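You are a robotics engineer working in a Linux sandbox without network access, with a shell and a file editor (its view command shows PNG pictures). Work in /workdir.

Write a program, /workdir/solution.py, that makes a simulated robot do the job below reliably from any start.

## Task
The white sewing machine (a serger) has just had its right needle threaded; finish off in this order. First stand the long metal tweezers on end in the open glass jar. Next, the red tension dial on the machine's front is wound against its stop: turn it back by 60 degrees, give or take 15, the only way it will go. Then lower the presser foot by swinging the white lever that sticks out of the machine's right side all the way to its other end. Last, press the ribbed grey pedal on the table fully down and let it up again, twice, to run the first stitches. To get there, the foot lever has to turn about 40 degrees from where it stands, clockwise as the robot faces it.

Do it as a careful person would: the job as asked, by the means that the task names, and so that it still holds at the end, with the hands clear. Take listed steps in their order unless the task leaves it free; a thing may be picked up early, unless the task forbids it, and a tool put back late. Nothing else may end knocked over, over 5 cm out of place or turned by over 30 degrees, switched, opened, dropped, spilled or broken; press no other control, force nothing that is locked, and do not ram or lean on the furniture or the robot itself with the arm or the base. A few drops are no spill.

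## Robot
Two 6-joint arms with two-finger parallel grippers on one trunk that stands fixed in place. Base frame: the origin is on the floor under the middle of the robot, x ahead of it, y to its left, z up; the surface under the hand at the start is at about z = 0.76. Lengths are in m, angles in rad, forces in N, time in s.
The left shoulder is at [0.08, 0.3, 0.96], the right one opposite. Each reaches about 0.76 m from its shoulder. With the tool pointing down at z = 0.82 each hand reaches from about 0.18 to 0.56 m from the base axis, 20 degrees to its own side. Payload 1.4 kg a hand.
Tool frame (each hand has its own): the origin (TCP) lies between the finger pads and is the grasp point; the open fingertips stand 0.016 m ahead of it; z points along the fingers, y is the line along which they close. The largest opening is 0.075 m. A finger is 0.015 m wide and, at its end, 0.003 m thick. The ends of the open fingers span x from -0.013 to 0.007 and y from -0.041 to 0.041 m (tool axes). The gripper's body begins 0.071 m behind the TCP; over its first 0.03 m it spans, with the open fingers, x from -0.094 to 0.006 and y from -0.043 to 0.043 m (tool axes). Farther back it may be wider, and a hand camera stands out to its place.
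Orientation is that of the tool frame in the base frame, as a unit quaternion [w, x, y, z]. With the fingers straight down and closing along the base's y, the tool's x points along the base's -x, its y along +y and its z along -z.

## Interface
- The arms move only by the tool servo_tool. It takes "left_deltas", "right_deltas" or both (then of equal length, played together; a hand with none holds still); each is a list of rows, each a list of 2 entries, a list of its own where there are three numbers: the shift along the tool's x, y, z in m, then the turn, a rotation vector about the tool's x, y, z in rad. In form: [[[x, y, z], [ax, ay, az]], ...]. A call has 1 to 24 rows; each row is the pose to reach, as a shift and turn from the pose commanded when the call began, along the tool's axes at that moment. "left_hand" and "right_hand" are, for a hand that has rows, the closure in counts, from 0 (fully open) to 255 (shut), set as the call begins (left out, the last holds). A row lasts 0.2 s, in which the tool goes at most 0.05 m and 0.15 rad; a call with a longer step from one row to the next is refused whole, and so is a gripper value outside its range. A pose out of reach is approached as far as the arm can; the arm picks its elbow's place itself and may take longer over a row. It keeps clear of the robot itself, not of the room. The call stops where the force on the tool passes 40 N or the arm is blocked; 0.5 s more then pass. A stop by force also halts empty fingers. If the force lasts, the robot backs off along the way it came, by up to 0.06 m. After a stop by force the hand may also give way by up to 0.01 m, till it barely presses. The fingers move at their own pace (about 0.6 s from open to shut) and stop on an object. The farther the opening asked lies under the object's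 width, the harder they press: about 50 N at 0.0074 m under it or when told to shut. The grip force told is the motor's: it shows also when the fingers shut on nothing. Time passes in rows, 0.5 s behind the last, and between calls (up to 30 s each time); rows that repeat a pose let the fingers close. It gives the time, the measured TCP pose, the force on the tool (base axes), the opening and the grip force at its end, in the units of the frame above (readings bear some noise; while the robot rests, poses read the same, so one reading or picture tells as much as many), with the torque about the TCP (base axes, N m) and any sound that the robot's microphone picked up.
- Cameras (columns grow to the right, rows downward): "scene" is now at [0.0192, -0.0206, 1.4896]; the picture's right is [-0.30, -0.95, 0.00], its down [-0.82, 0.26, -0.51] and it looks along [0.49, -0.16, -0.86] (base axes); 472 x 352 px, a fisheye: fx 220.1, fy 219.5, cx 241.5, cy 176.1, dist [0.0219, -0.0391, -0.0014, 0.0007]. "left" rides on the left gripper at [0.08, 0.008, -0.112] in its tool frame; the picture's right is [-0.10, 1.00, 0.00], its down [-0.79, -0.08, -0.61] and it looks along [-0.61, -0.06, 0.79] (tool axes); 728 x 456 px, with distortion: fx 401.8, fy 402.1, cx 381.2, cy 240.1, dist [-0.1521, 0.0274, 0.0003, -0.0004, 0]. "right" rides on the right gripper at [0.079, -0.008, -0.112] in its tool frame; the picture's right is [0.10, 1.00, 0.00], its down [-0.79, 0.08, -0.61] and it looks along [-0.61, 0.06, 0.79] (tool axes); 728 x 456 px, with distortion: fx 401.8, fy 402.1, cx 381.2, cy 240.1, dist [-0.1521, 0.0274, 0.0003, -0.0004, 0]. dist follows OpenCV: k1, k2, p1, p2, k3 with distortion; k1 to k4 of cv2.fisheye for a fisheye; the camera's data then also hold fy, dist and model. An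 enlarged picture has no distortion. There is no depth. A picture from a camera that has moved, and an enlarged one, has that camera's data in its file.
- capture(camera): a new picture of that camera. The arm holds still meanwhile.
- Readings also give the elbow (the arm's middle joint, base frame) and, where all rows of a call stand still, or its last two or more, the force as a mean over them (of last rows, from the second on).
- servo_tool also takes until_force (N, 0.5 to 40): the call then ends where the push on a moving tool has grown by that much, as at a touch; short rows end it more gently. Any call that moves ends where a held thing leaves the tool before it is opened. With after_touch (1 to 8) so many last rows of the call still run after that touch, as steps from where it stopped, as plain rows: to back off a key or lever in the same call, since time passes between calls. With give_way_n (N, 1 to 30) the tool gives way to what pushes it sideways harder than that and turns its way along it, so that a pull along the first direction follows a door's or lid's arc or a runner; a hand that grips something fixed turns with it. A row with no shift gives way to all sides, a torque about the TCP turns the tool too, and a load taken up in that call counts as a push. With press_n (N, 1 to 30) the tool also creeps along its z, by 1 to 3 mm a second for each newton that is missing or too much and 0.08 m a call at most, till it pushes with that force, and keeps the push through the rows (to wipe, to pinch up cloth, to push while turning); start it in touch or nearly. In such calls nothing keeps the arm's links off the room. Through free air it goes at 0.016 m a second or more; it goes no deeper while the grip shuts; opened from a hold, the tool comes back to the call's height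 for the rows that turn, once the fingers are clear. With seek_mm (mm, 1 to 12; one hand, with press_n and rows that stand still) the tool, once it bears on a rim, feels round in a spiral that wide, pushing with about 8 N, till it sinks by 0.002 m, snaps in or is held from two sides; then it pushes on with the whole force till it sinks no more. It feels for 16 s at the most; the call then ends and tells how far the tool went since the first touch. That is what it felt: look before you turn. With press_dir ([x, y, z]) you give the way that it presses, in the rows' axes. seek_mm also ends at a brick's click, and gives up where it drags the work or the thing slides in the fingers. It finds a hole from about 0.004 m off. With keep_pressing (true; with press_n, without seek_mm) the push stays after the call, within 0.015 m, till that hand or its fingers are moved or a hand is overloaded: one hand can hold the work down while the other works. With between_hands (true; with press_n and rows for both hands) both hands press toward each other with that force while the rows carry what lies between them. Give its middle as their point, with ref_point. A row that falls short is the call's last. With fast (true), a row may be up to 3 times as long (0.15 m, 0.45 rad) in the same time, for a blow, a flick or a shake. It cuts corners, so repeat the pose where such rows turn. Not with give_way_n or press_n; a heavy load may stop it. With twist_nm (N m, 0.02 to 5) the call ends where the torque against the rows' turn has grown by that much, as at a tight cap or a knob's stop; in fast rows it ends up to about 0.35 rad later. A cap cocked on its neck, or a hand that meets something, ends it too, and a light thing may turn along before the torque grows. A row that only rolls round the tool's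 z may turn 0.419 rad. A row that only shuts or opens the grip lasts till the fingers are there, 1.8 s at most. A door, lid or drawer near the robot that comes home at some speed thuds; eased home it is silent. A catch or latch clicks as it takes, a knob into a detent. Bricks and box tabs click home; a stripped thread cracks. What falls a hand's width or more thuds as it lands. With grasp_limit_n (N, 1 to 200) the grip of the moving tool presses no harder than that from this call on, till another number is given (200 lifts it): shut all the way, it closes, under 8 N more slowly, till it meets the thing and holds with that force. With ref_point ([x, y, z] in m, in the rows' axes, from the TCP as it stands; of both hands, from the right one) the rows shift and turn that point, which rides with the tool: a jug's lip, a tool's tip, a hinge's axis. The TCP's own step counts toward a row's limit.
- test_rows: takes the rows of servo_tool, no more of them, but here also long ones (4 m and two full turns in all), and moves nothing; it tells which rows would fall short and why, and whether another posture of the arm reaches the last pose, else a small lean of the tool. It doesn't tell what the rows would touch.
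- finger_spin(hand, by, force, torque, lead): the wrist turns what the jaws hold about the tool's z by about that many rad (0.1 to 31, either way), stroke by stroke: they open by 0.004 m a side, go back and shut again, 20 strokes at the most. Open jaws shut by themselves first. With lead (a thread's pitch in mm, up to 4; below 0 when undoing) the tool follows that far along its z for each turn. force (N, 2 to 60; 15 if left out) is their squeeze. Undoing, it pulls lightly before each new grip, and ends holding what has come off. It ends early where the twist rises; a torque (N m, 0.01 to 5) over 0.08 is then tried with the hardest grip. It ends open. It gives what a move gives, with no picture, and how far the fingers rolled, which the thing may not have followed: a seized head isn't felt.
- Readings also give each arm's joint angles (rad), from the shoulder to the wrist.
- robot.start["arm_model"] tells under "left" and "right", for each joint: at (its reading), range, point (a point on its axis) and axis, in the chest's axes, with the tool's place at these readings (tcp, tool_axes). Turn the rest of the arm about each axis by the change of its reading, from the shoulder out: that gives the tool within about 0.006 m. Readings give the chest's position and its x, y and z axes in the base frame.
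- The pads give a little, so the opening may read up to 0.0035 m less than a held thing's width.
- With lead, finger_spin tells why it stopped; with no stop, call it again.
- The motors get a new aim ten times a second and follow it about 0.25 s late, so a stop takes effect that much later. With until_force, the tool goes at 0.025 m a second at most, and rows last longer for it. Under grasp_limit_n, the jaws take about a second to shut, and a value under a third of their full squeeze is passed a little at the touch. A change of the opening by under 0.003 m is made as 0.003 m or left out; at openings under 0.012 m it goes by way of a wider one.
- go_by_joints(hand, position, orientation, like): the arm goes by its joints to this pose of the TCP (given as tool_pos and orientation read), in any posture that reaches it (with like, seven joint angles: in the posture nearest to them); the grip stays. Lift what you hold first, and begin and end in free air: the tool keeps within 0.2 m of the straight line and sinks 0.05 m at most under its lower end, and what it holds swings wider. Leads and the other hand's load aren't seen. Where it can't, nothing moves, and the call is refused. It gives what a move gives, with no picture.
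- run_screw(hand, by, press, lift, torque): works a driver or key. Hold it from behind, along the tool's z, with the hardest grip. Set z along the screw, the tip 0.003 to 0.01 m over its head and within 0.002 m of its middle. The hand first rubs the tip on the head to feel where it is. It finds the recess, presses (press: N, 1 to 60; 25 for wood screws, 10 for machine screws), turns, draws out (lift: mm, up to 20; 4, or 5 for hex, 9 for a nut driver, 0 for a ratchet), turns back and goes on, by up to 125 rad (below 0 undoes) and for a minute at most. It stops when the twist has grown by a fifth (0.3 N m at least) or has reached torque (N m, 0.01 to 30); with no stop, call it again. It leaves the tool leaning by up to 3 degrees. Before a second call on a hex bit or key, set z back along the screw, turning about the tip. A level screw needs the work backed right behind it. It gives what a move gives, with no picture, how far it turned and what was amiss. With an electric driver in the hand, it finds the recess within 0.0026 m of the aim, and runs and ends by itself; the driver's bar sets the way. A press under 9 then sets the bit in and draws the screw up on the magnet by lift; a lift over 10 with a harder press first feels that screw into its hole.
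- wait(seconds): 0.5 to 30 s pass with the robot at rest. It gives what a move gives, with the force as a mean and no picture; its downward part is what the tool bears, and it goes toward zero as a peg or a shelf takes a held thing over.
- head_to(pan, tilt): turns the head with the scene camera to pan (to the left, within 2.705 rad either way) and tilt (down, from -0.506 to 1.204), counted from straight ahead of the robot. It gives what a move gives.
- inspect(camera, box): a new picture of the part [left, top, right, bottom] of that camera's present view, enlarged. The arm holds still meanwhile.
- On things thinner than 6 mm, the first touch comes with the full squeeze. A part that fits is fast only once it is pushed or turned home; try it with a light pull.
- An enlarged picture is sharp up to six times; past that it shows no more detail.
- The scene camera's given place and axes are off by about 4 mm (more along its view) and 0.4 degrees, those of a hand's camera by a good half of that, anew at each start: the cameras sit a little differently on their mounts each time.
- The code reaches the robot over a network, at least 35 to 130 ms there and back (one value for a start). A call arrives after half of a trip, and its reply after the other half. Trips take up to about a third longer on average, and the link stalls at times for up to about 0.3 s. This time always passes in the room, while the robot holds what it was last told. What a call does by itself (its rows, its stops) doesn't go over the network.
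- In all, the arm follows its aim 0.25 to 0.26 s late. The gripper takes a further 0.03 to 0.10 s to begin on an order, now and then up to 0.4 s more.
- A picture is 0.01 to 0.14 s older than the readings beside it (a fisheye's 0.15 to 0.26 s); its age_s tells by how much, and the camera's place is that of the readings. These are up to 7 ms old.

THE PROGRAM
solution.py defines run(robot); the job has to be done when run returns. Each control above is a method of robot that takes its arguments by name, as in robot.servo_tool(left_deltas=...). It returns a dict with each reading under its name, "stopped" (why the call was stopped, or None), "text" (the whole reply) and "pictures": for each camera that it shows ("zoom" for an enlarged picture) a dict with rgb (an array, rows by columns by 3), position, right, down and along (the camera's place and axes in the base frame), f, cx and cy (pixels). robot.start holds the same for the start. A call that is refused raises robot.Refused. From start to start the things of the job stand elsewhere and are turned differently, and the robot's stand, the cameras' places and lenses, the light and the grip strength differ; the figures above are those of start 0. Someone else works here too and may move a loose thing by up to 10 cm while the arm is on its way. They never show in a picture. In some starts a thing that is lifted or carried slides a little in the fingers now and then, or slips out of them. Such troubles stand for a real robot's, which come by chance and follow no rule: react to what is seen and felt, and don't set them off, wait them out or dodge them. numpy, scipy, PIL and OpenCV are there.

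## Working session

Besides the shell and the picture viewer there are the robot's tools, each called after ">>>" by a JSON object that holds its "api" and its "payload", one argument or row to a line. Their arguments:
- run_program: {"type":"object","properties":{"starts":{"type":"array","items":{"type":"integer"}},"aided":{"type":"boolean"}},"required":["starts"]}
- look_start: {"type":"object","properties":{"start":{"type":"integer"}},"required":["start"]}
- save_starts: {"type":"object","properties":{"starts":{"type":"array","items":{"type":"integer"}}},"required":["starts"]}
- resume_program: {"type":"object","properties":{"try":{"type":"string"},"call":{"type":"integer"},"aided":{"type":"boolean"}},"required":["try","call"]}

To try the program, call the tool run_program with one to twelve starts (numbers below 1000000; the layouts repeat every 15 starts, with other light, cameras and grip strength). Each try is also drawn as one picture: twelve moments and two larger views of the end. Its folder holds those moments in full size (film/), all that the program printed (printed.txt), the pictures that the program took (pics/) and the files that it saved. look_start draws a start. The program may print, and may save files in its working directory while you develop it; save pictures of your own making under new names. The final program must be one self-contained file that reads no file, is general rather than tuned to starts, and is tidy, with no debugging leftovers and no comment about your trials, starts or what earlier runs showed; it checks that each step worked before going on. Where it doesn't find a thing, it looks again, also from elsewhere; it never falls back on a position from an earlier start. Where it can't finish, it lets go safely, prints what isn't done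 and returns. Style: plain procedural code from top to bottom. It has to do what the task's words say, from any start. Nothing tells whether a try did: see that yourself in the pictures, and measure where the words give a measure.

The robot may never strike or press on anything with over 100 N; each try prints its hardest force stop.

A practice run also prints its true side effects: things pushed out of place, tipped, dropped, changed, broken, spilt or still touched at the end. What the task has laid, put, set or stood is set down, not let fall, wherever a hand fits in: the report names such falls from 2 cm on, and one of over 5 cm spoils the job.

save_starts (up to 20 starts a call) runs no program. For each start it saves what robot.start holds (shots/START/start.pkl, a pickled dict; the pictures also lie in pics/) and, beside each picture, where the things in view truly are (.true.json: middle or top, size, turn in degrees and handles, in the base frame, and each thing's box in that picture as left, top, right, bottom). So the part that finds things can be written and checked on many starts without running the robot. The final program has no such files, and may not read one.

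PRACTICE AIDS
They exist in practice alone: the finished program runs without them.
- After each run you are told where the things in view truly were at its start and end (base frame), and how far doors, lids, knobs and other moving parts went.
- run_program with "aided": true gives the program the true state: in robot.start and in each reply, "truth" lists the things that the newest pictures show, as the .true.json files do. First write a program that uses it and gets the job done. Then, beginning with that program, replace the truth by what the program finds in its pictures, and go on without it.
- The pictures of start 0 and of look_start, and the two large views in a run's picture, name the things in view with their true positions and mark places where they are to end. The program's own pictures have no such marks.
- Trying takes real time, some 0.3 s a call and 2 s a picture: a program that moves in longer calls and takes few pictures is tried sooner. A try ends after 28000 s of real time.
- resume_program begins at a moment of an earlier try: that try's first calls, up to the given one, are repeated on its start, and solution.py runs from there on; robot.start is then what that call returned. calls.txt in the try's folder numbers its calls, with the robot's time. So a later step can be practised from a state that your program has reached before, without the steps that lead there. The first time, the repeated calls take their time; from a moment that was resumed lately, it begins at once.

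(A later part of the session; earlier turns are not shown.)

```bash
cd /workdir; ls dev runs; wc -l dev/p*.py; cat dev/p1_head.py dev/p2_geom.py
```

```text
dev:
build.sh
calib_dev.py
common.py
devutil.py
e1.py
e2.py
e3.py
e4.py
e5.py
e6.py
e7.py
layouts.py
lib0.py
mont.py
off.py
old
p1_head.py
p2_geom.py
p3_move.py
p4_cam.py
p5_plan.py
p6_see.py
p7_find.py
p8_tweezers.py
p9_controls.py

runs:
002_start1
003_start0
004_start0
005_start1
005_start10
005_start12
005_start13
005_start2
005_start4
005_start5
005_start8
006_start9
007_start0
007_start4
008_start0
008_start13
008_start7
009_start0
009_start13
009_start7
010_start0
010_start5
   67 dev/p1_head.py
  134 dev/p2_geom.py
  106 dev/p3_move.py
   94 dev/p4_cam.py
   72 dev/p5_plan.py
  128 dev/p6_see.py
  117 dev/p7_find.py
   61 dev/p8_tweezers.py
  119 dev/p9_controls.py
  898 total
"""Finish off at the serger: tweezers into the jar, red dial back, foot lever down, pedal twice.

The head camera finds the things; the hand cameras and touch do the fine work, since the arms'
readings are a few millimetres and degrees off.
"""
import cv2
import numpy as np
from scipy.optimize import least_squares
from scipy.spatial.transform import Rotation

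UP = np.array([0.0, 0.0, 1.0])
TABLE = 0.76
HEAD = np.array([0.015, 0.0, 1.49])

# The arms: link lengths, joint ranges and balls (x, y, z, radius in tool axes) that cover a hand.
SIDE = {"left": 1, "right": -1}
OTHER = {"left": "right", "right": "left"}
ARM_BASE = np.array([0.06, 0.3, 0.96])
SHOULDER, UPPER_ARM, FOREARM, WRIST, FOREARM_BEND = 0.02, 0.264, 0.2523, 0.074, 0.240
WRIST_TO_TCP = np.array([0.044, 0.0, 0.165])
JOINT_LOW = np.array([-2.58, -1.535, 0.42, -1.535, 0.035, -2.059])
JOINT_HIGH = np.array([3.01, 2.059, 3.054, 1.535, 3.106, 2.059])
RAISED = np.array([0.0, -0.6, 1.3, 0.6, np.pi / 2, 0.0])
FINGER_BALLS = np.array([[0, 0, 0.005, 0.012], [-0.012, 0, -0.022, 0.02]])
HAND_BALLS = np.array([
    [-0.02, 0, -0.05, 0.028], [-0.076, 0.018, -0.064, 0.02], [-0.076, -0.018, -0.064, 0.02],
    [-0.044, 0.02, -0.08, 0.033], [-0.044, -0.02, -0.08, 0.033], [-0.044, 0, -0.125, 0.035],
    [-0.044, 0, -0.165, 0.04], [0.035, 0, -0.122, 0.012], [0.087, 0, -0.121, 0.018]])
TOOL_BALLS = np.vstack([FINGER_BALLS, HAND_BALLS])
FINGERTIP = 0.016
ROBOT_BOXES = [([-0.11, -0.40, 0.865], [0.155, 0.40, 0.895]), ([-0.12, -0.05, 0.0], [-0.02, 0.05, 1.6])]

# The serger in its own axes: from the red dial's face, x into the machine, y to the left, z up.
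DIAL_HEIGHT = 0.266
DIAL_RADIUS, DIAL_LENGTH = 0.0088, 0.014
DIAL_MIDDLES = np.array([[DIAL_LENGTH / 2, -0.0263 * k, 0.0] for k in range(4)])
DIAL_COLOURS = [(1, 6, 150), (60, 24, 90), (21, 7, 160), (111, 12, 105)]    # hue, its spread, least saturation
LEVER_PIVOT = np.array([0.079, -0.113, -0.102])
LEVER_UP, LEVER_DOWN = np.radians(36), np.radians(-8)      # above the level
LEVER_OUT, LEVER_TOP = 0.047, 0.015                        # the thumb plate, along and over the lever's line
MACHINE_BOXES = [
    ([0.0, -0.11, -0.27], [0.35, 0.19, 0.06]),          # body
    ([0.05, -0.135, -0.27], [0.35, 0.0, -0.045]),       # knobs and handwheel on its side
    ([-0.09, 0.045, -0.27], [0.02, 0.19, -0.15]),       # bed
    ([-0.18, -0.115, -0.27], [0.02, -0.025, -0.215]),   # open front cover
    ([-0.07, -0.115, -0.27], [0.02, 0.05, -0.21]),
    ([-0.2, -0.46, -0.27], [-0.1, -0.365, -0.24]),      # socket
    ([-0.17, -0.432, -0.27], [-0.1, -0.394, -0.203]),   # plug
    ([0.04, -0.48, -0.27], [0.35, -0.36, -0.12]),       # thread cones
    ([-1.5, -1.0, -1.0], [1.0, -0.48, 1.0])]            # window side

TWEEZERS_LENGTH, GRIP_FROM_END = 0.15, 0.022
JAR_RADIUS, JAR_HEIGHT, JAR_FLOOR, RIM_RADIUS = 0.036, 0.098, 0.007, 0.0285

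PEDAL_SLOPE, PEDAL_HEIGHT, RIB_PITCH = np.radians(12), 0.043, 0.0107

# How far an arm may truly be from its readings: six joint zeros, then its base's shift and tilt.
ERROR_SPREAD = np.r_[np.radians([0.8, 0.8, 0.8, 4, 3, 2]), 0.02, 0.015, 0.015, np.radians([0.7, 1, 1])]
NO_ERROR = np.zeros(12)
SIGHTINGS = 7
HINT, SURE = 0.3, 0.62    # match scores at which a thing may be there, and is

now = {}      # the newest readings
world = {}    # what has been found so far
arms = {}     # for each hand: its camera's mount, its sightings of the dials and the error fitted to them


# ---------------------------------------------------------------- geometry

def unit(v):
    return np.asarray(v, float) / np.linalg.norm(v)


def turn(vector):
    return Rotation.from_rotvec(vector).as_matrix()


def turn_about(axis, angles):
    return turn(np.multiply.outer(angles, np.eye(3)[axis]))


def turn_between(axes_from, axes_to):
    return Rotation.from_matrix(axes_from.T @ axes_to).as_rotvec()


def level(angle):
    return np.array([np.cos(angle), np.sin(angle), 0.0])


def at_machine(point):
    return world["dial"] + np.asarray(point) @ world["axes"].T


def arm_places(hand, q, error=None):
    """Shoulder, elbow, wrist, wrist motor, TCP and tool axes for one or many sets of joint readings."""
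    s = SIDE[hand]
    error = arms[hand]["error"] if error is None else error
    q = np.moveaxis(q + error[:6], -1, 0)
    yaw = turn(error[9:]) @ turn_about(2, -s * q[0])
    shoulder = ARM_BASE * [1, s, 1] + error[6:9] + SHOULDER * yaw[..., 0]
    elbow = shoulder + UPPER_ARM * (yaw @ turn_about(1, q[1]))[..., 2]
    wrist = elbow + FOREARM * (yaw @ turn_about(1, q[1] + q[2] - FOREARM_BEND))[..., 2]
    pitched = yaw @ turn_about(1, q[1] + q[2] + q[3])
    knuckle = wrist + WRIST * pitched[..., 2]
    axes = pitched @ turn_about(0, -s * (q[4] - np.pi / 2)) @ turn_about(2, -s * q[5])
    return shoulder, elbow, wrist, knuckle - 0.055 * pitched[..., 0], knuckle + axes @ WRIST_TO_TCP, axes


def joints_for(hand, tcp, axes):
    """Joint readings that give this pose; for a pose out of reach they lie outside their ranges."""
    s = SIDE[hand]
    error = arms[hand]["error"]
    knuckle = turn(-error[9:]) @ (tcp - axes @ WRIST_TO_TCP - ARM_BASE * [1, s, 1] - error[6:9])
    yaw = np.arctan2(knuckle[1], knuckle[0])
    local = turn_about(2, -yaw) @ turn(-error[9:]) @ axes
    pitch = np.arctan2(local[0, 2], local[2, 2]) % (2 * np.pi)
    out = np.hypot(knuckle[0], knuckle[1]) - SHOULDER - WRIST * np.sin(pitch)
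    high = knuckle[2] - WRIST * np.cos(pitch)
    elbow = np.arccos(np.clip((out ** 2 + high ** 2 - UPPER_ARM ** 2 - FOREARM ** 2) / (2 * UPPER_ARM * FOREARM), -1, 1))
    lean = np.arctan2(out, high) - np.arctan2(FOREARM * np.sin(elbow), UPPER_ARM + FOREARM * np.cos(elbow))
    swing = np.pi / 2 + s * np.arcsin(np.clip(local[1, 2], -1, 1))
    roll = -s * np.arctan2(local[1, 0], local[1, 1])
    return np.array([-s * yaw, lean, elbow + FOREARM_BEND, pitch - lean - elbow - FOREARM_BEND, swing, roll]) - error[:6]


def joint_room(q):
    return min(np.min(q - JOINT_LOW), np.min(JOINT_HIGH - q))


def arm_balls(hand, q, tool_balls):
    """Middles and radii of balls that cover the arm; the tool's balls come first."""
    shoulder, elbow, wrist, motor, tcp, axes = arm_places(hand, np.atleast_2d(q))
    tool = tcp[:, None] + np.einsum("nij,kj->nki", axes, tool_balls[:, :3])
    steps = np.linspace(0, 1, 6)[None, :, None]
    forearm = wrist[:, None] + steps * (elbow - wrist)[:, None]
    upper_arm = elbow[:, None] + steps[:, 1:] * (shoulder - elbow)[:, None]
    radii = np.r_[tool_balls[:, 3], 0.04, 0.045, [0.035] * 4, 0.05, [0.033] * 4, 0.05]
    return np.concatenate([tool, motor[:, None], forearm, upper_arm], axis=1), radii


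def box_distance(points, low, high):
    outside = np.maximum(np.array(low) - points, points - np.array(high))
    return np.linalg.norm(np.maximum(outside, 0), axis=-1) + np.minimum(outside.max(axis=-1), 0)


def clearance(hand, q, tool_balls):
    """The least room between the arm at these joint angles and all that is known to be about."""
    balls, radii = arm_balls(hand, q, tool_balls)
    count = len(tool_balls)
    room = [balls[..., 2] - TABLE]
    local = (balls - world["dial"]) @ world["axes"]
    room += [box_distance(local, low, high) for low, high in MACHINE_BOXES]
    if "pedal" in world:
        local = (balls - world["pedal"][0]) @ world["pedal"][1]
        room.append(box_distance(local, [-0.07, -0.047, -0.05], [0.07, 0.047, 0.003]))
    if "jar" in world:
        top = world["jar"][2] + (0.05 if world.get("jar_filled") else 0.0)
        aside = np.linalg.norm(balls[..., :2] - world["jar"][:2], axis=-1) - JAR_RADIUS
        aside -= 0.02 * bool(world.get("jar_filled"))
        room.append(box_distance(np.stack([aside, balls[..., 2]], axis=-1), [-1, 0], [0, top]))
    least = (np.min(room, axis=0) - radii).min()
    for low, high in ROBOT_BOXES:
        least = min(least, (box_distance(balls[:, :-2], low, high) - radii[:-2]).min())
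    own = np.linalg.norm(balls[:, :count, None] - balls[:, None, count + 4:], axis=-1)
    least = min(least, (own - radii[:count, None] - radii[count + 4:]).min())
    others, other_radii = arm_balls(OTHER[hand], joints(OTHER[hand]), TOOL_BALLS)
    between = np.linalg.norm(balls[:, :, None] - others[0], axis=-1) - radii[:, None] - other_radii
    return min(least, between.min())


def pose_room(hand, poses, tool_balls=HAND_BALLS):
    """How comfortable a series of poses is: above 0 it can be done, from 1 on with ease."""
    qs = np.array([joints_for(hand, *one) for one in poses])
    if joint_room(qs) < 0.04:
        return -1.0
    return min((joint_room(qs) - 0.04) / 0.2, (clearance(hand, qs, tool_balls) - 0.008) / 0.025, 1.0)


def joint_line(q_from, q_to):
    return np.linspace(q_from, q_to, int(np.abs(q_to - q_from).max() / 0.02) + 2)


def free_way(hand, q_from, q_to, tool_balls):
    """Joint angles along a way through free air, by one stop-over if need be; None if there is none."""
    ends = min(clearance(hand, q_from, tool_balls), clearance(hand, q_to, tool_balls))
    need = min(0.025, ends - 0.004)
    direct = joint_line(q_from, q_to)
    if clearance(hand, direct, tool_balls) >= need:
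        return direct
    chance = np.random.default_rng(0)
    stops = (q_from + chance.random((600, 1)) * (q_to - q_from)
             + chance.normal(size=(600, 6)) * chance.random((600, 1)) * 0.8)
    lengths = np.linalg.norm(stops - q_from, axis=1) + np.linalg.norm(stops - q_to, axis=1)
    for stop in stops[np.argsort(lengths)]:
        if joint_room(stop) > 0.1 and clearance(hand, stop, tool_balls) >= need:
            way = np.vstack([joint_line(q_from, stop), joint_line(stop, q_to)[1:]])
            if clearance(hand, way, tool_balls) >= need:
                return way
    return None
```

```bash
cd /workdir; cat dev/p3_move.py dev/p4_cam.py dev/p5_plan.py
```

```text
# ---------------------------------------------------------------- moving

def call(control, **arguments):
    reply = control(**arguments)
    now.update(reply)
    return reply


def joints(hand):
    return np.delete(np.array(now[hand + "_joint angles"], float), 2)


def pose(hand):
    return arm_places(hand, joints(hand))[4:]


def force(hand):
    return np.array(now[hand + "_ft_force"])


def play(robot, hand, way, **options):
    """One call along these joint readings, as steps from the first of them."""
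    tcps, axes = arm_places(hand, np.array(way), NO_ERROR)[4:]
    rows = [[(axes[0].T @ (tcp - tcps[0])).tolist(), turn_between(axes[0], turned).tolist()]
            for tcp, turned in zip(tcps[1:], axes[1:])]
    return call(robot.servo_tool, **{hand + "_deltas": rows}, **options)


def trace(robot, hand, poses, **options):
    """One call from where the hand is through these poses."""
    return play(robot, hand, [joints(hand)] + [joints_for(hand, *one) for one in poses], **options)


def move(robot, hand, tcp, axes, step=0.02, **options):
    here, turned = pose(hand)
    spin = turn_between(turned, axes)
    count = int(np.clip(np.ceil(max(np.linalg.norm(tcp - here) / step, np.linalg.norm(spin) / 0.1)), 1, 24))
    parts = np.arange(1, count + 1) / count
    return trace(robot, hand, [(here + (tcp - here) * part, turned @ turn(spin * part)) for part in parts], **options)


def settle(robot, hand, tcp, axes, within=0.002, step=0.02):
    """Go straight to a pose, adding what is missing until the sticking joints have got there."""
    for _ in range(8):
        here, turned = pose(hand)
        if np.linalg.norm(tcp - here) < within and np.linalg.norm(turn_between(turned, axes)) < 10 * within + 0.01:
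            return
        if move(robot, hand, tcp, axes, step)["stopped"] and np.linalg.norm(tcp - pose(hand)[0]) > 0.02:
            raise RuntimeError(f"the {hand} arm was stopped: {now['stopped']}")


def set_opening(robot, hand, opening, **options):
    closure = int(round(255 * (1 - opening / 0.075)))
    return play(robot, hand, [joints(hand)] * 5, **{hand + "_hand": closure}, **options)


def follow(robot, hand, way):
    """Go along a finely stepped way of joint readings, in rows as long as the arm takes them."""
    tcps, axes = arm_places(hand, way, NO_ERROR)[4:]
    kept = [0]
    for k in range(2, len(way)):
        if np.linalg.norm(tcps[k] - tcps[kept[-1]]) > 0.045 or np.linalg.norm(turn_between(axes[kept[-1]], axes[k])) > 0.14:
            kept.append(k - 1)
    kept.append(len(way) - 1)
    for first in range(0, len(kept) - 1, 24):
        if play(robot, hand, way[kept[first:first + 25]])["stopped"]:
            raise RuntimeError(f"the {hand} arm was stopped: {now['stopped']}")


def travel(robot, hand, q_to, load=(), within=0.01):
    """Go through free air to these joint readings; `load` holds balls that cover what the hand carries."""
    way = free_way(hand, joints(hand), q_to, np.vstack([TOOL_BALLS, *load]))
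    if way is None:
        raise RuntimeError(f"no free way for the {hand} arm")
    follow(robot, hand, way)
    settle(robot, hand, *arm_places(hand, q_to)[4:], within=within)


def rest(robot, hand):
    if np.abs(joints(hand) - RAISED).max() > 0.15:
        travel(robot, hand, RAISED, within=0.03)


def push_home(robot, hand, course, least):
    """Push along a course (poses a millimetre apart) to a stop that lies past its pose number `least`.

    The soft arm pushes the harder the farther its aim is ahead, so the aim goes on until the hand no
    longer follows. The push is taken off again at the end. Gives the number of the pose reached.
    """
    places = np.array([tcp for tcp, _ in course])
    aim = joints(hand)
    reached = [0]
    while len(reached) < 40 and reached[-1] < len(course) - 1:
        goal = joints_for(hand, *course[min(reached[-1] + 9, len(course) - 1)])
        way = np.linspace(aim, aim + goal - joints(hand), 4)
        if play(robot, hand, way)["stopped"]:
            return reached[-1]
        aim = way[-1]
        reached.append(int(np.argmin(np.linalg.norm(places - pose(hand)[0], axis=1))))
        log('push',reached[-1],(pose(hand)[0]-places[reached[-1]])*1000,np.degrees(turn_between(course[reached[-1]][1],pose(hand)[1])).round(1),force(hand),extra(now))
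        if len(reached) > 3 and least <= reached[-1] <= reached[-3] + 1:
            break
    play(robot, hand, np.linspace(aim, joints(hand), 3 + len(reached) // 2))
    return max(reached)


# ---------------------------------------------------------------- cameras

def camera_axes(picture):
    return np.array([picture["right"], picture["down"], picture["along"]], float)


def project(picture, points):
    """Pixels at which points of the base frame show in a picture."""
    x, y, z = np.moveaxis((np.asarray(points, float) - picture["position"]) @ camera_axes(picture).T, -1, 0)
    if picture.get("model") == "fisheye":
        aside = np.hypot(x, y) + 1e-12
        angle = np.arctan2(aside, z)
        scale = angle * np.polyval([*picture["dist"][::-1], 1], angle ** 2) / aside
    else:
        scale = 1 / np.maximum(z, 1e-3)
        if picture.get("model") == "radial":
            scale = scale * np.polyval([picture["dist"][1], picture["dist"][0], 1], (x * x + y * y) * scale ** 2)
    return np.stack([picture["cx"] + picture["f"] * x * scale,
                     picture["cy"] + picture.get("fy", picture["f"]) * y * scale], axis=-1)


def head_view(robot, point):
    """Turn the head to a point and take the wide picture."""
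    x, y, z = point - HEAD
    call(robot.head_to, pan=float(np.arctan2(y, x)), tilt=float(min(1.2, np.arctan2(-z, np.hypot(x, y)))))
    call(robot.wait, seconds=0.5)
    return call(robot.capture, camera="scene")["pictures"]["scene"]


def enlarged(robot, camera, wide, point, reach):
    """An enlarged picture that shows about `reach` metres to each side of a point."""
    height, width = wide["rgb"].shape[:2]
    half = min(wide["f"] * reach / np.linalg.norm(point - wide["position"]), height / 2 - 1)
    u, v = np.clip(project(wide, point), half, [width - half - 1, height - half - 1])
    box = [int(round(edge)) for edge in (u - half, v - half, u + half, v + half)]
    return call(robot.inspect, camera=camera, box=box)["pictures"]["zoom"]


def head_look(robot, point, reach):
    return enlarged(robot, "scene", head_view(robot, point), point, reach)


def hand_view(robot, hand):
    """The hand camera's picture, with the place and axes that the camera truly has."""
    call(robot.wait, seconds=0.5)
    return on_hand(hand, call(robot.capture, camera=hand)["pictures"][hand])


def on_hand(hand, picture):
    tcp, axes = pose(hand)
    place, turned = arms[hand]["camera"]
    right, down, along = turned @ axes.T
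    return dict(picture, position=tcp + axes @ place, right=right, down=down, along=along)


def hand_look(robot, hand, point, reach):
    return on_hand(hand, enlarged(robot, hand, hand_view(robot, hand), point, reach))


def rays(picture, pixels):
    """The directions in which an enlarged picture's pixels look, in the base frame."""
    ways = np.c_[(pixels - [picture["cx"], picture["cy"]]) / picture["f"], np.ones(len(pixels))] @ camera_axes(picture)
    return ways / np.linalg.norm(ways, axis=1, keepdims=True)


def at_height(eye, ways, height):
    return eye + ways * (height - eye[2]) / ways[..., 2:]


def view_choices(hand, point, toward, near, far):
    """Joint readings with which the hand's camera sees a point past the fingers, about from the side `toward`."""
    chance = np.random.default_rng(0)
    place, turned = arms[hand]["camera"]
    sight = unit(turned.T @ [0, -0.29, 1])
    choices = []
    for _ in range(700):
        back = unit(toward + chance.uniform(-0.45, 0.45, 3))
        axes = turn(back * chance.uniform(0, 2 * np.pi)) @ Rotation.align_vectors([-back], [sight])[0].as_matrix()
        q = joints_for(hand, point + back * chance.uniform(near, far) - axes @ place, axes)
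        if joint_room(q) > 0.15 and clearance(hand, q, TOOL_BALLS) > 0.055:
            choices.append(q)
    return np.array(choices).reshape(-1, 6)


def look_from_above(robot, hand, point, near_to):
    """A hand camera's picture of a place on the table, from a posture near to given joint readings, or None."""
    choices = view_choices(hand, point, UP, 0.27, 0.33)
    for q in sorted(choices, key=lambda q: np.linalg.norm(q - near_to))[:5]:
        if free_way(hand, joints(hand), q, TOOL_BALLS) is not None:
            travel(robot, hand, q)
            return hand_view(robot, hand)
    return None


# ---------------------------------------------------------------- planning the tweezers' way

def pick_poses(middle, to_tips, grip):
    """Poses from over the tweezers down to the table, and the free end and its direction in the tool's axes.

    A grip tells which end is taken (1 for the joined one), to which side of the tool's x the tweezers
    then run, and how far the fingers lean.
    """
    end, facing, tilt = grip
    along = to_tips * end
    z = -UP * np.cos(tilt) + along * np.sin(tilt)
    x = facing * (along * np.cos(tilt) + UP * np.sin(tilt))
    axes = np.column_stack([x, np.cross(z, x), z])
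    tcp = middle - along * (TWEEZERS_LENGTH / 2 - GRIP_FROM_END) - z * (FINGERTIP - 0.004)
    tcp[2] = TABLE + FINGERTIP * np.cos(tilt) + 0.003 * np.sin(tilt)
    tip = np.r_[middle[:2], TABLE + 0.004] + along * TWEEZERS_LENGTH / 2
    return [(tcp + UP * rise, axes) for rise in (0.12, 0.06, 0.0)], (axes.T @ (tip - tcp), axes.T @ along)


def place_poses(held, heading, lean):
    """Poses that have the held tweezers' free end over the jar, in its mouth and on its floor."""
    tip, along = held
    down = -UP * np.cos(lean) - level(heading) * np.sin(lean)
    ahead = level(heading) * np.cos(lean) - UP * np.sin(lean)
    fingers = unit(UP - along * along[2])
    axes = np.column_stack([down, ahead, np.cross(down, ahead)]) @ np.array([along, fingers, np.cross(along, fingers)])
    over = world["jar"] + UP * 0.025
    floor = world["jar"] - UP * 0.03 + down * (JAR_HEIGHT - JAR_FLOOR - 0.03) / np.cos(lean)
    return [(place - axes @ tip, axes) for place in (over, world["jar"] - UP * 0.02, floor)]


def in_head_view(hand, hand_pose, points):
    """The share of these points that the head camera sees past the arm."""
    balls, radii = arm_balls(hand, joints_for(hand, *hand_pose), TOOL_BALLS)
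    reach = np.linalg.norm(points - HEAD, axis=1, keepdims=True)
    ahead = ((points - HEAD) / reach) @ (balls[0] - HEAD).T
    hidden = (np.sum((balls[0] - HEAD) ** 2, axis=1) - ahead ** 2 < (radii + 0.004) ** 2) & (ahead > 0) & (ahead < reach)
    return 1 - hidden.any(axis=1).mean()


def plan_place(hand, held):
    """The best way to stand the held tweezers in the jar, with both in the head's view: its worth and manner."""
    rim = world["jar"] + RIM_RADIUS * np.array([level(angle) for angle in np.arange(12) * np.pi / 6])
    best = (-1.0, None)
    for heading in np.radians(np.arange(0, 360, 15)):
        for lean in np.radians([10, 20]):
            poses = place_poses(held, heading, lean)
            room = pose_room(hand, poses)
            if room > 0:
                tcp, axes = poses[0]
                shaft = tcp + (held[0] - np.outer(np.linspace(0, 0.08, 6), held[1])) @ axes.T
                view = in_head_view(hand, poses[0], rim) + in_head_view(hand, poses[0], shaft)
                best = max(best, (room * (0.4 + 0.3 * view) - 0.2 * lean, (heading, lean)), key=lambda choice: choice[0])
    return best


def plan_pick(middle, to_tips, hands):
    """The hand and the grip with which the tweezers can best be taken and stood in the jar, tips down if possible."""
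    choices = []
    for hand in hands:
        for grip in [(end, facing, tilt) for end in (1, -1) for facing, tilt in ((1, 0), (1, 0.25), (-1, 0), (-1, 0.35))]:
            poses, held = pick_poses(middle, to_tips, grip)
            room = pose_room(hand, poses)
            worth = min(room, plan_place(hand, held)[0]) if room > 0 else -1
            if worth > 0:
                choices.append((worth * (1 + 0.3 * grip[0]), hand, grip))
    if not choices:
        raise RuntimeError("the tweezers can't be brought to the jar from where they lie")
    log([(round(float(c[0]),2),*c[1:]) for c in sorted(choices,reverse=True)[:4]])
    return max(choices)[1:]
```

```bash
cd /workdir; cat dev/p6_see.py dev/p7_find.py
```

```text
# ---------------------------------------------------------------- seeing

def colour_spots(picture, hue, spread, saturation):
    """Middle and radius, in pixels, of each roundish spot of a colour."""
    hsv = cv2.cvtColor(cv2.GaussianBlur(picture["rgb"], (0, 0), 1.2), cv2.COLOR_RGB2HSV).astype(int)
    mask = (abs((hsv[..., 0] - hue + 90) % 180 - 90) <= spread) & (hsv[..., 1] > saturation) & (hsv[..., 2] > 5)
    mask = cv2.morphologyEx(mask.astype(np.uint8), cv2.MORPH_OPEN, np.ones((5, 5)))
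    spots = []
    for outline in cv2.findContours(mask, cv2.RETR_EXTERNAL, cv2.CHAIN_APPROX_NONE)[0]:
        hull = cv2.moments(cv2.convexHull(outline))
        radius = np.sqrt(hull["m00"] / np.pi)
        if radius > max(3, 0.6 * cv2.minEnclosingCircle(outline)[1]):
            spots.append([hull["m10"] / hull["m00"], hull["m01"] / hull["m00"], radius])
    return np.array(spots).reshape(-1, 3)


def see_dials(picture):
    """Pixels of the middles of the red, green, yellow and blue dial, or None if they aren't all in view."""
    reds, greens, yellows, blues = (colour_spots(picture, *colour) for colour in DIAL_COLOURS)
    best = (0.35, None)
    for red in reds:
        for blue in blues:
            pitch = np.linalg.norm(blue[:2] - red[:2]) / 3
            row = [red]
            for spots, share in ((greens, 1 / 3), (yellows, 2 / 3)):
                gaps = np.linalg.norm(spots - (red + share * (blue - red)), axis=1)
                row += [spots[np.argmin(gaps)]] if len(spots) else []
            row = np.array(row + [blue])
            if len(row) == 4 and np.all((row[:, 2] > 0.25 * pitch) & (row[:, 2] < 0.55 * pitch)):
                misfit = np.abs(row - np.linspace(red, blue, 4)).max() / pitch
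                best = min(best, (misfit, row[:, :2]), key=lambda choice: choice[0])
    return best[1]


def flat_view(picture, middle, axes, reach, step):
    """A picture laid on the plane of the first two axes: its colours, where they are known, and their places."""
    steps = np.arange(-round(reach / step), round(reach / step) + 1) * step
    places = middle + steps[None, :, None] * axes[:, 0] + steps[:, None, None] * axes[:, 1]
    pixels = project(picture, places).astype(np.float32)
    known = np.all((pixels > 1) & (pixels < np.array(picture["rgb"].shape[1::-1]) - 2), axis=-1)
    known &= (places - picture["position"]) @ picture["along"] > 0.5 * np.linalg.norm(places - picture["position"], axis=-1)
    colours = cv2.remap(picture["rgb"], pixels, None, cv2.INTER_LINEAR, borderMode=cv2.BORDER_REPLICATE)
    return colours.astype(np.float32), known, places


def best_match(evidence, pattern, angles):
    """Slide and turn a pattern over a map: the best score, its row and column, and the angle."""
    middle = (pattern.shape[0] - 1) / 2
    best = (-np.inf, None, None)
    for angle in angles:
        turned = cv2.warpAffine(pattern, cv2.getRotationMatrix2D((middle, middle), -np.degrees(angle), 1), pattern.shape)
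        _, score, _, (column, row) = cv2.minMaxLoc(cv2.filter2D(evidence, -1, turned, borderType=cv2.BORDER_CONSTANT))
        best = max(best, (score, (row, column), angle), key=lambda choice: choice[0])
    return best


def pattern_grid(reach, step):
    steps = np.arange(-round(reach / step), round(reach / step) + 1) * step
    return np.meshgrid(steps, steps)


def share(mask):
    return (mask / mask.sum()).astype(np.float32)


def see_tweezers(picture, point, reach):
    """The lying tweezers near a point, a narrow V of bright lines: score, middle and the way to the tips."""
    step = 0.0008
    colours, known, places = flat_view(picture, np.r_[point[:2], TABLE + 0.007], np.eye(3), reach, step)
    blue = cv2.GaussianBlur(np.log(colours[..., 2] + 12), (0, 0), 0.7)
    lines = cv2.morphologyEx(blue, cv2.MORPH_TOPHAT, cv2.getStructuringElement(cv2.MORPH_ELLIPSE, (7, 7)))
    evidence = (np.clip((lines - np.median(lines[known])) / 0.25, 0, 1) - 0.2) * known
    x, y = pattern_grid(0.09, step)
    off_leg = abs(y) - np.clip(0.0006 + 0.042 * (x + 0.06), 0.0006, None)
    legs = (abs(x) < TWEEZERS_LENGTH / 2) * np.exp(-(off_leg / 0.001) ** 2)
    around = (abs(x) < 0.088) & (off_leg < 0.008) & ((abs(off_leg) > 0.0025) | (abs(x) > TWEEZERS_LENGTH / 2 + 0.002))
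    evidence = evidence.astype(np.float32)
    pattern = share(legs) - 1.5 * share(around)
    score, place, angle = best_match(evidence, pattern, np.radians(np.arange(0, 360, 2)))
    return score, places[place], level(angle)


def see_jar(picture, point, reach):
    """The jar's golden rim near a point: score and middle."""
    step = 0.0008
    colours, known, places = flat_view(picture, np.r_[point[:2], TABLE + JAR_HEIGHT], np.eye(3), reach, step)
    red, green, blue = np.moveaxis(cv2.GaussianBlur(colours, (0, 0), 1.0), -1, 0)
    gold = (1.5 * green - 0.5 * red - blue) / (cv2.blur(green, (31, 31)) + 15)
    lines = cv2.morphologyEx(gold, cv2.MORPH_TOPHAT, cv2.getStructuringElement(cv2.MORPH_ELLIPSE, (13, 13)))
    off_rim = abs(np.hypot(*pattern_grid(0.04, step)) - RIM_RADIUS)
    pattern = share(off_rim < 0.0012) - share((off_rim > 0.004) & (off_rim < 0.009))
    score, place, _ = best_match(np.clip(lines / 0.3, 0, 1) * known, pattern, [0.0])
    return score, places[place]


def see_pedal(picture, point, reach):
    """The pedal's nine dark ribs near a point: score, their middle and the axes of the raised pedal."""
    step = 0.001
    slope = turn_about(1, -PEDAL_SLOPE)
    colours, known, places = flat_view(picture, np.r_[point[:2], TABLE + PEDAL_HEIGHT], world["axes"] @ slope, reach, step)
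    grey = cv2.GaussianBlur(np.log(colours.mean(axis=-1) + 8), (0, 0), 0.8)
    grooves = cv2.morphologyEx(grey, cv2.MORPH_BLACKHAT, np.ones((9, 9)))
    x, y = pattern_grid(0.075, step)
    ribs = (abs(x) < 4.5 * RIB_PITCH) & (abs(y) < 0.033) & (np.cos(2 * np.pi * x / RIB_PITCH) > 0.5)
    between = (abs(x) < 0.056) & (abs(y) < 0.04) & ~cv2.dilate(ribs.astype(np.uint8), np.ones((5, 5))).astype(bool)
    score, place, angle = best_match(np.clip(grooves / 0.25, 0, 1) * known, share(ribs) - share(between),
                                     np.radians(np.arange(-40, 41, 2)))
    middle = at_height(picture["position"], places[place] - picture["position"], TABLE + PEDAL_HEIGHT)
    return score, middle, world["axes"] @ turn_about(2, angle) @ slope


def see_pointer(picture):
    """The angle of the dark mark on the red dial, clockwise from upright as one faces it, or None."""
    step = 0.0002
    colours, known, _ = flat_view(picture, world["dial"], world["axes"] @ [[0, 0], [0, -1], [1, 0]], 0.016, step)
    red, green, blue = np.moveaxis(np.log(cv2.GaussianBlur(colours, (0, 0), 1.0) + 5), -1, 0)
    reddish = (cv2.GaussianBlur(red - 2 * green + blue, (0, 0), 2) > 0.25) & (red > green) & known
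    outlines = cv2.findContours(reddish.astype(np.uint8), cv2.RETR_EXTERNAL, cv2.CHAIN_APPROX_NONE)[0]
    if not outlines:
        return None
    knob = cv2.fillConvexPoly(np.zeros_like(red), cv2.convexHull(max(outlines, key=cv2.contourArea)), 1)
    marks = cv2.morphologyEx(red, cv2.MORPH_BLACKHAT, np.ones((11, 11))) * cv2.erode(knob, np.ones((7, 7)))
    x, y = pattern_grid(0.004, step)
    pattern = share((abs(x) < 0.0024) & (abs(y) < 0.0004)) - share((abs(x) < 0.0024) & (abs(abs(y) - 0.0012) < 0.0005))
    score, _, angle = best_match(marks, pattern, np.radians(np.arange(-88, 89, 1.0)))
    return angle if score > 0.2 else None


# ---------------------------------------------------------------- finding

def raise_arms(robot):
    """Note how the hand cameras are mounted, and raise both arms out of the head camera's way."""
    now.update(robot.start)
    world.clear()
    for hand in SIDE:
        arms[hand] = {"error": NO_ERROR, "sightings": [], "first": joints(hand)}
        tcp, axes = pose(hand)
        picture = robot.start["pictures"][hand]
        arms[hand]["camera"] = (axes.T @ (picture["position"] - tcp), camera_axes(picture) @ axes)
        lifted = joints(hand)
        lifted[1] = RAISED[1]
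        follow(robot, hand, np.vstack([joint_line(joints(hand), lifted), joint_line(lifted, RAISED)[1:]]))


def find_machine(robot):
    """Find the row of four dials, which gives the serger's place and axes."""
    first_pan = robot.start["head pan, tilt"][0]
    for distance in (0.62, 0.45, 0.8):
        for pan in first_pan + np.array([0.2, -0.2, 0.6, -0.6, 1.0, -1.0, 1.4, -1.4]):
            point = level(pan) * distance + UP * (TABLE + DIAL_HEIGHT)
            for reach in (0.22, 0.12):
                picture = head_look(robot, point, reach)
                pixels = see_dials(picture)
                if pixels is None:
                    break
                dials = at_height(picture["position"], rays(picture, pixels), TABLE + DIAL_HEIGHT)
                point = dials.mean(axis=0)
            else:
                row = np.polyfit(DIAL_MIDDLES[:, 1], dials, 1)[0]
                world["axes"] = turn_about(2, np.arctan2(-row[0], row[1]))
                world["dial"] = world["dial by head"] = point - world["axes"] @ DIAL_MIDDLES.mean(axis=0)
                return
    raise RuntimeError("the serger's dials aren't to be seen")


def sight_dials(robot, hand):
    """Look at the dials with a hand's camera, and fit the arm's error to all its sightings so far."""
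    arm = arms[hand]
    picture = hand_look(robot, hand, at_machine(DIAL_MIDDLES.mean(axis=0)), 0.1)
    pixels = see_dials(picture)
    if pixels is None:
        return
    arm["sightings"].append((joints(hand), rays(picture, pixels) @ pose(hand)[1]))
    qs, ways = (np.array(column) for column in zip(*arm["sightings"]))
    first_place = arm_places(hand, arm["first"], NO_ERROR)[4]

    def misfit(guess):
        error, shift = guess[:12], np.r_[guess[12:], 0.0]
        tcps, axes = arm_places(hand, qs, error)[4:]
        dials = world["dial by head"] + shift + DIAL_MIDDLES @ world["axes"].T
        aside = np.cross((dials - tcps[:, None]) @ axes - arm["camera"][0], ways)
        common = aside.mean(axis=1, keepdims=True)
        return np.r_[common.ravel() / 0.0015, (aside - common).ravel() / 0.0003, error / ERROR_SPREAD,
                     shift / 0.008, (arm_places(hand, arm["first"], error)[4] - first_place) / 0.003]

    fit = least_squares(misfit, np.zeros(14), loss="soft_l1", f_scale=2, x_scale=0.01).x
    arm["error"] = fit[:12]
    world["dial"] = world["dial by head"] + np.r_[fit[12:], 0.0]


def ready(robot, hand):
    """Put the other arm away, and learn this one's error by looking at the dials from very different postures."""
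    rest(robot, OTHER[hand])
    if len(arms[hand]["sightings"]) >= SIGHTINGS:
        return
    set_opening(robot, hand, 0.075)
    toward = world["axes"] @ unit([-1, 0, 0.35])
    choices = view_choices(hand, at_machine(DIAL_MIDDLES.mean(axis=0)), toward, 0.24, 0.5)
    visited = [joints(hand)]
    for _ in range(min(2 * SIGHTINGS, len(choices))):
        q = choices[np.argmax(np.linalg.norm(choices[:, None] - visited, axis=-1).min(axis=1))]
        visited.append(q)
        if free_way(hand, joints(hand), q, TOOL_BALLS) is not None:
            travel(robot, hand, q, within=0.025)
            sight_dials(robot, hand)
        if len(arms[hand]["sightings"]) >= SIGHTINGS:
            return
    raise RuntimeError(f"the {hand} hand's camera doesn't see the dials")


def table_places(spacing):
    """Places all over the table in front of the serger."""
    across = np.arange(-0.33, 0.3, spacing)
    return [at_machine([x, y, -DIAL_HEIGHT]) for x in np.arange(-0.38, -0.1, spacing) for y in across]


def find(robot, name, see):
    """Look for a thing on the table: with the head, then with the hands. Gives what `see` tells of it."""
    places = ([world["last " + name]] if "last " + name in world else []) + table_places(0.2)
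    hints = []
    for place in places:
        score, place, *more = see(head_look(robot, place, 0.18), place, 0.2)
        if score > HINT:
            score, place, *more = see(head_look(robot, place, 0.12), place, 0.13)
            log('find',name,round(score,2),place)
            hints.append((score, place))
        if score > SURE:
            world["last " + name] = place
            return place, *more
    for place in [place for _, place in sorted(hints, key=lambda hint: -hint[0])] + table_places(0.13):
        hand = "left" if place[1] > 0 else "right"
        ready(robot, hand)
        set_opening(robot, hand, 0.075)
        for _ in range(2):
            picture = look_from_above(robot, hand, place, joints(hand))
            score, place, *more = see(picture, place, 0.2) if picture else (0, place)
            log('hand find',name,round(score,2),place)
            if score > SURE:
                world["last " + name] = place
                return place, *more
            if score < HINT:
                break
    raise RuntimeError(f"the {name} can't be found")
```

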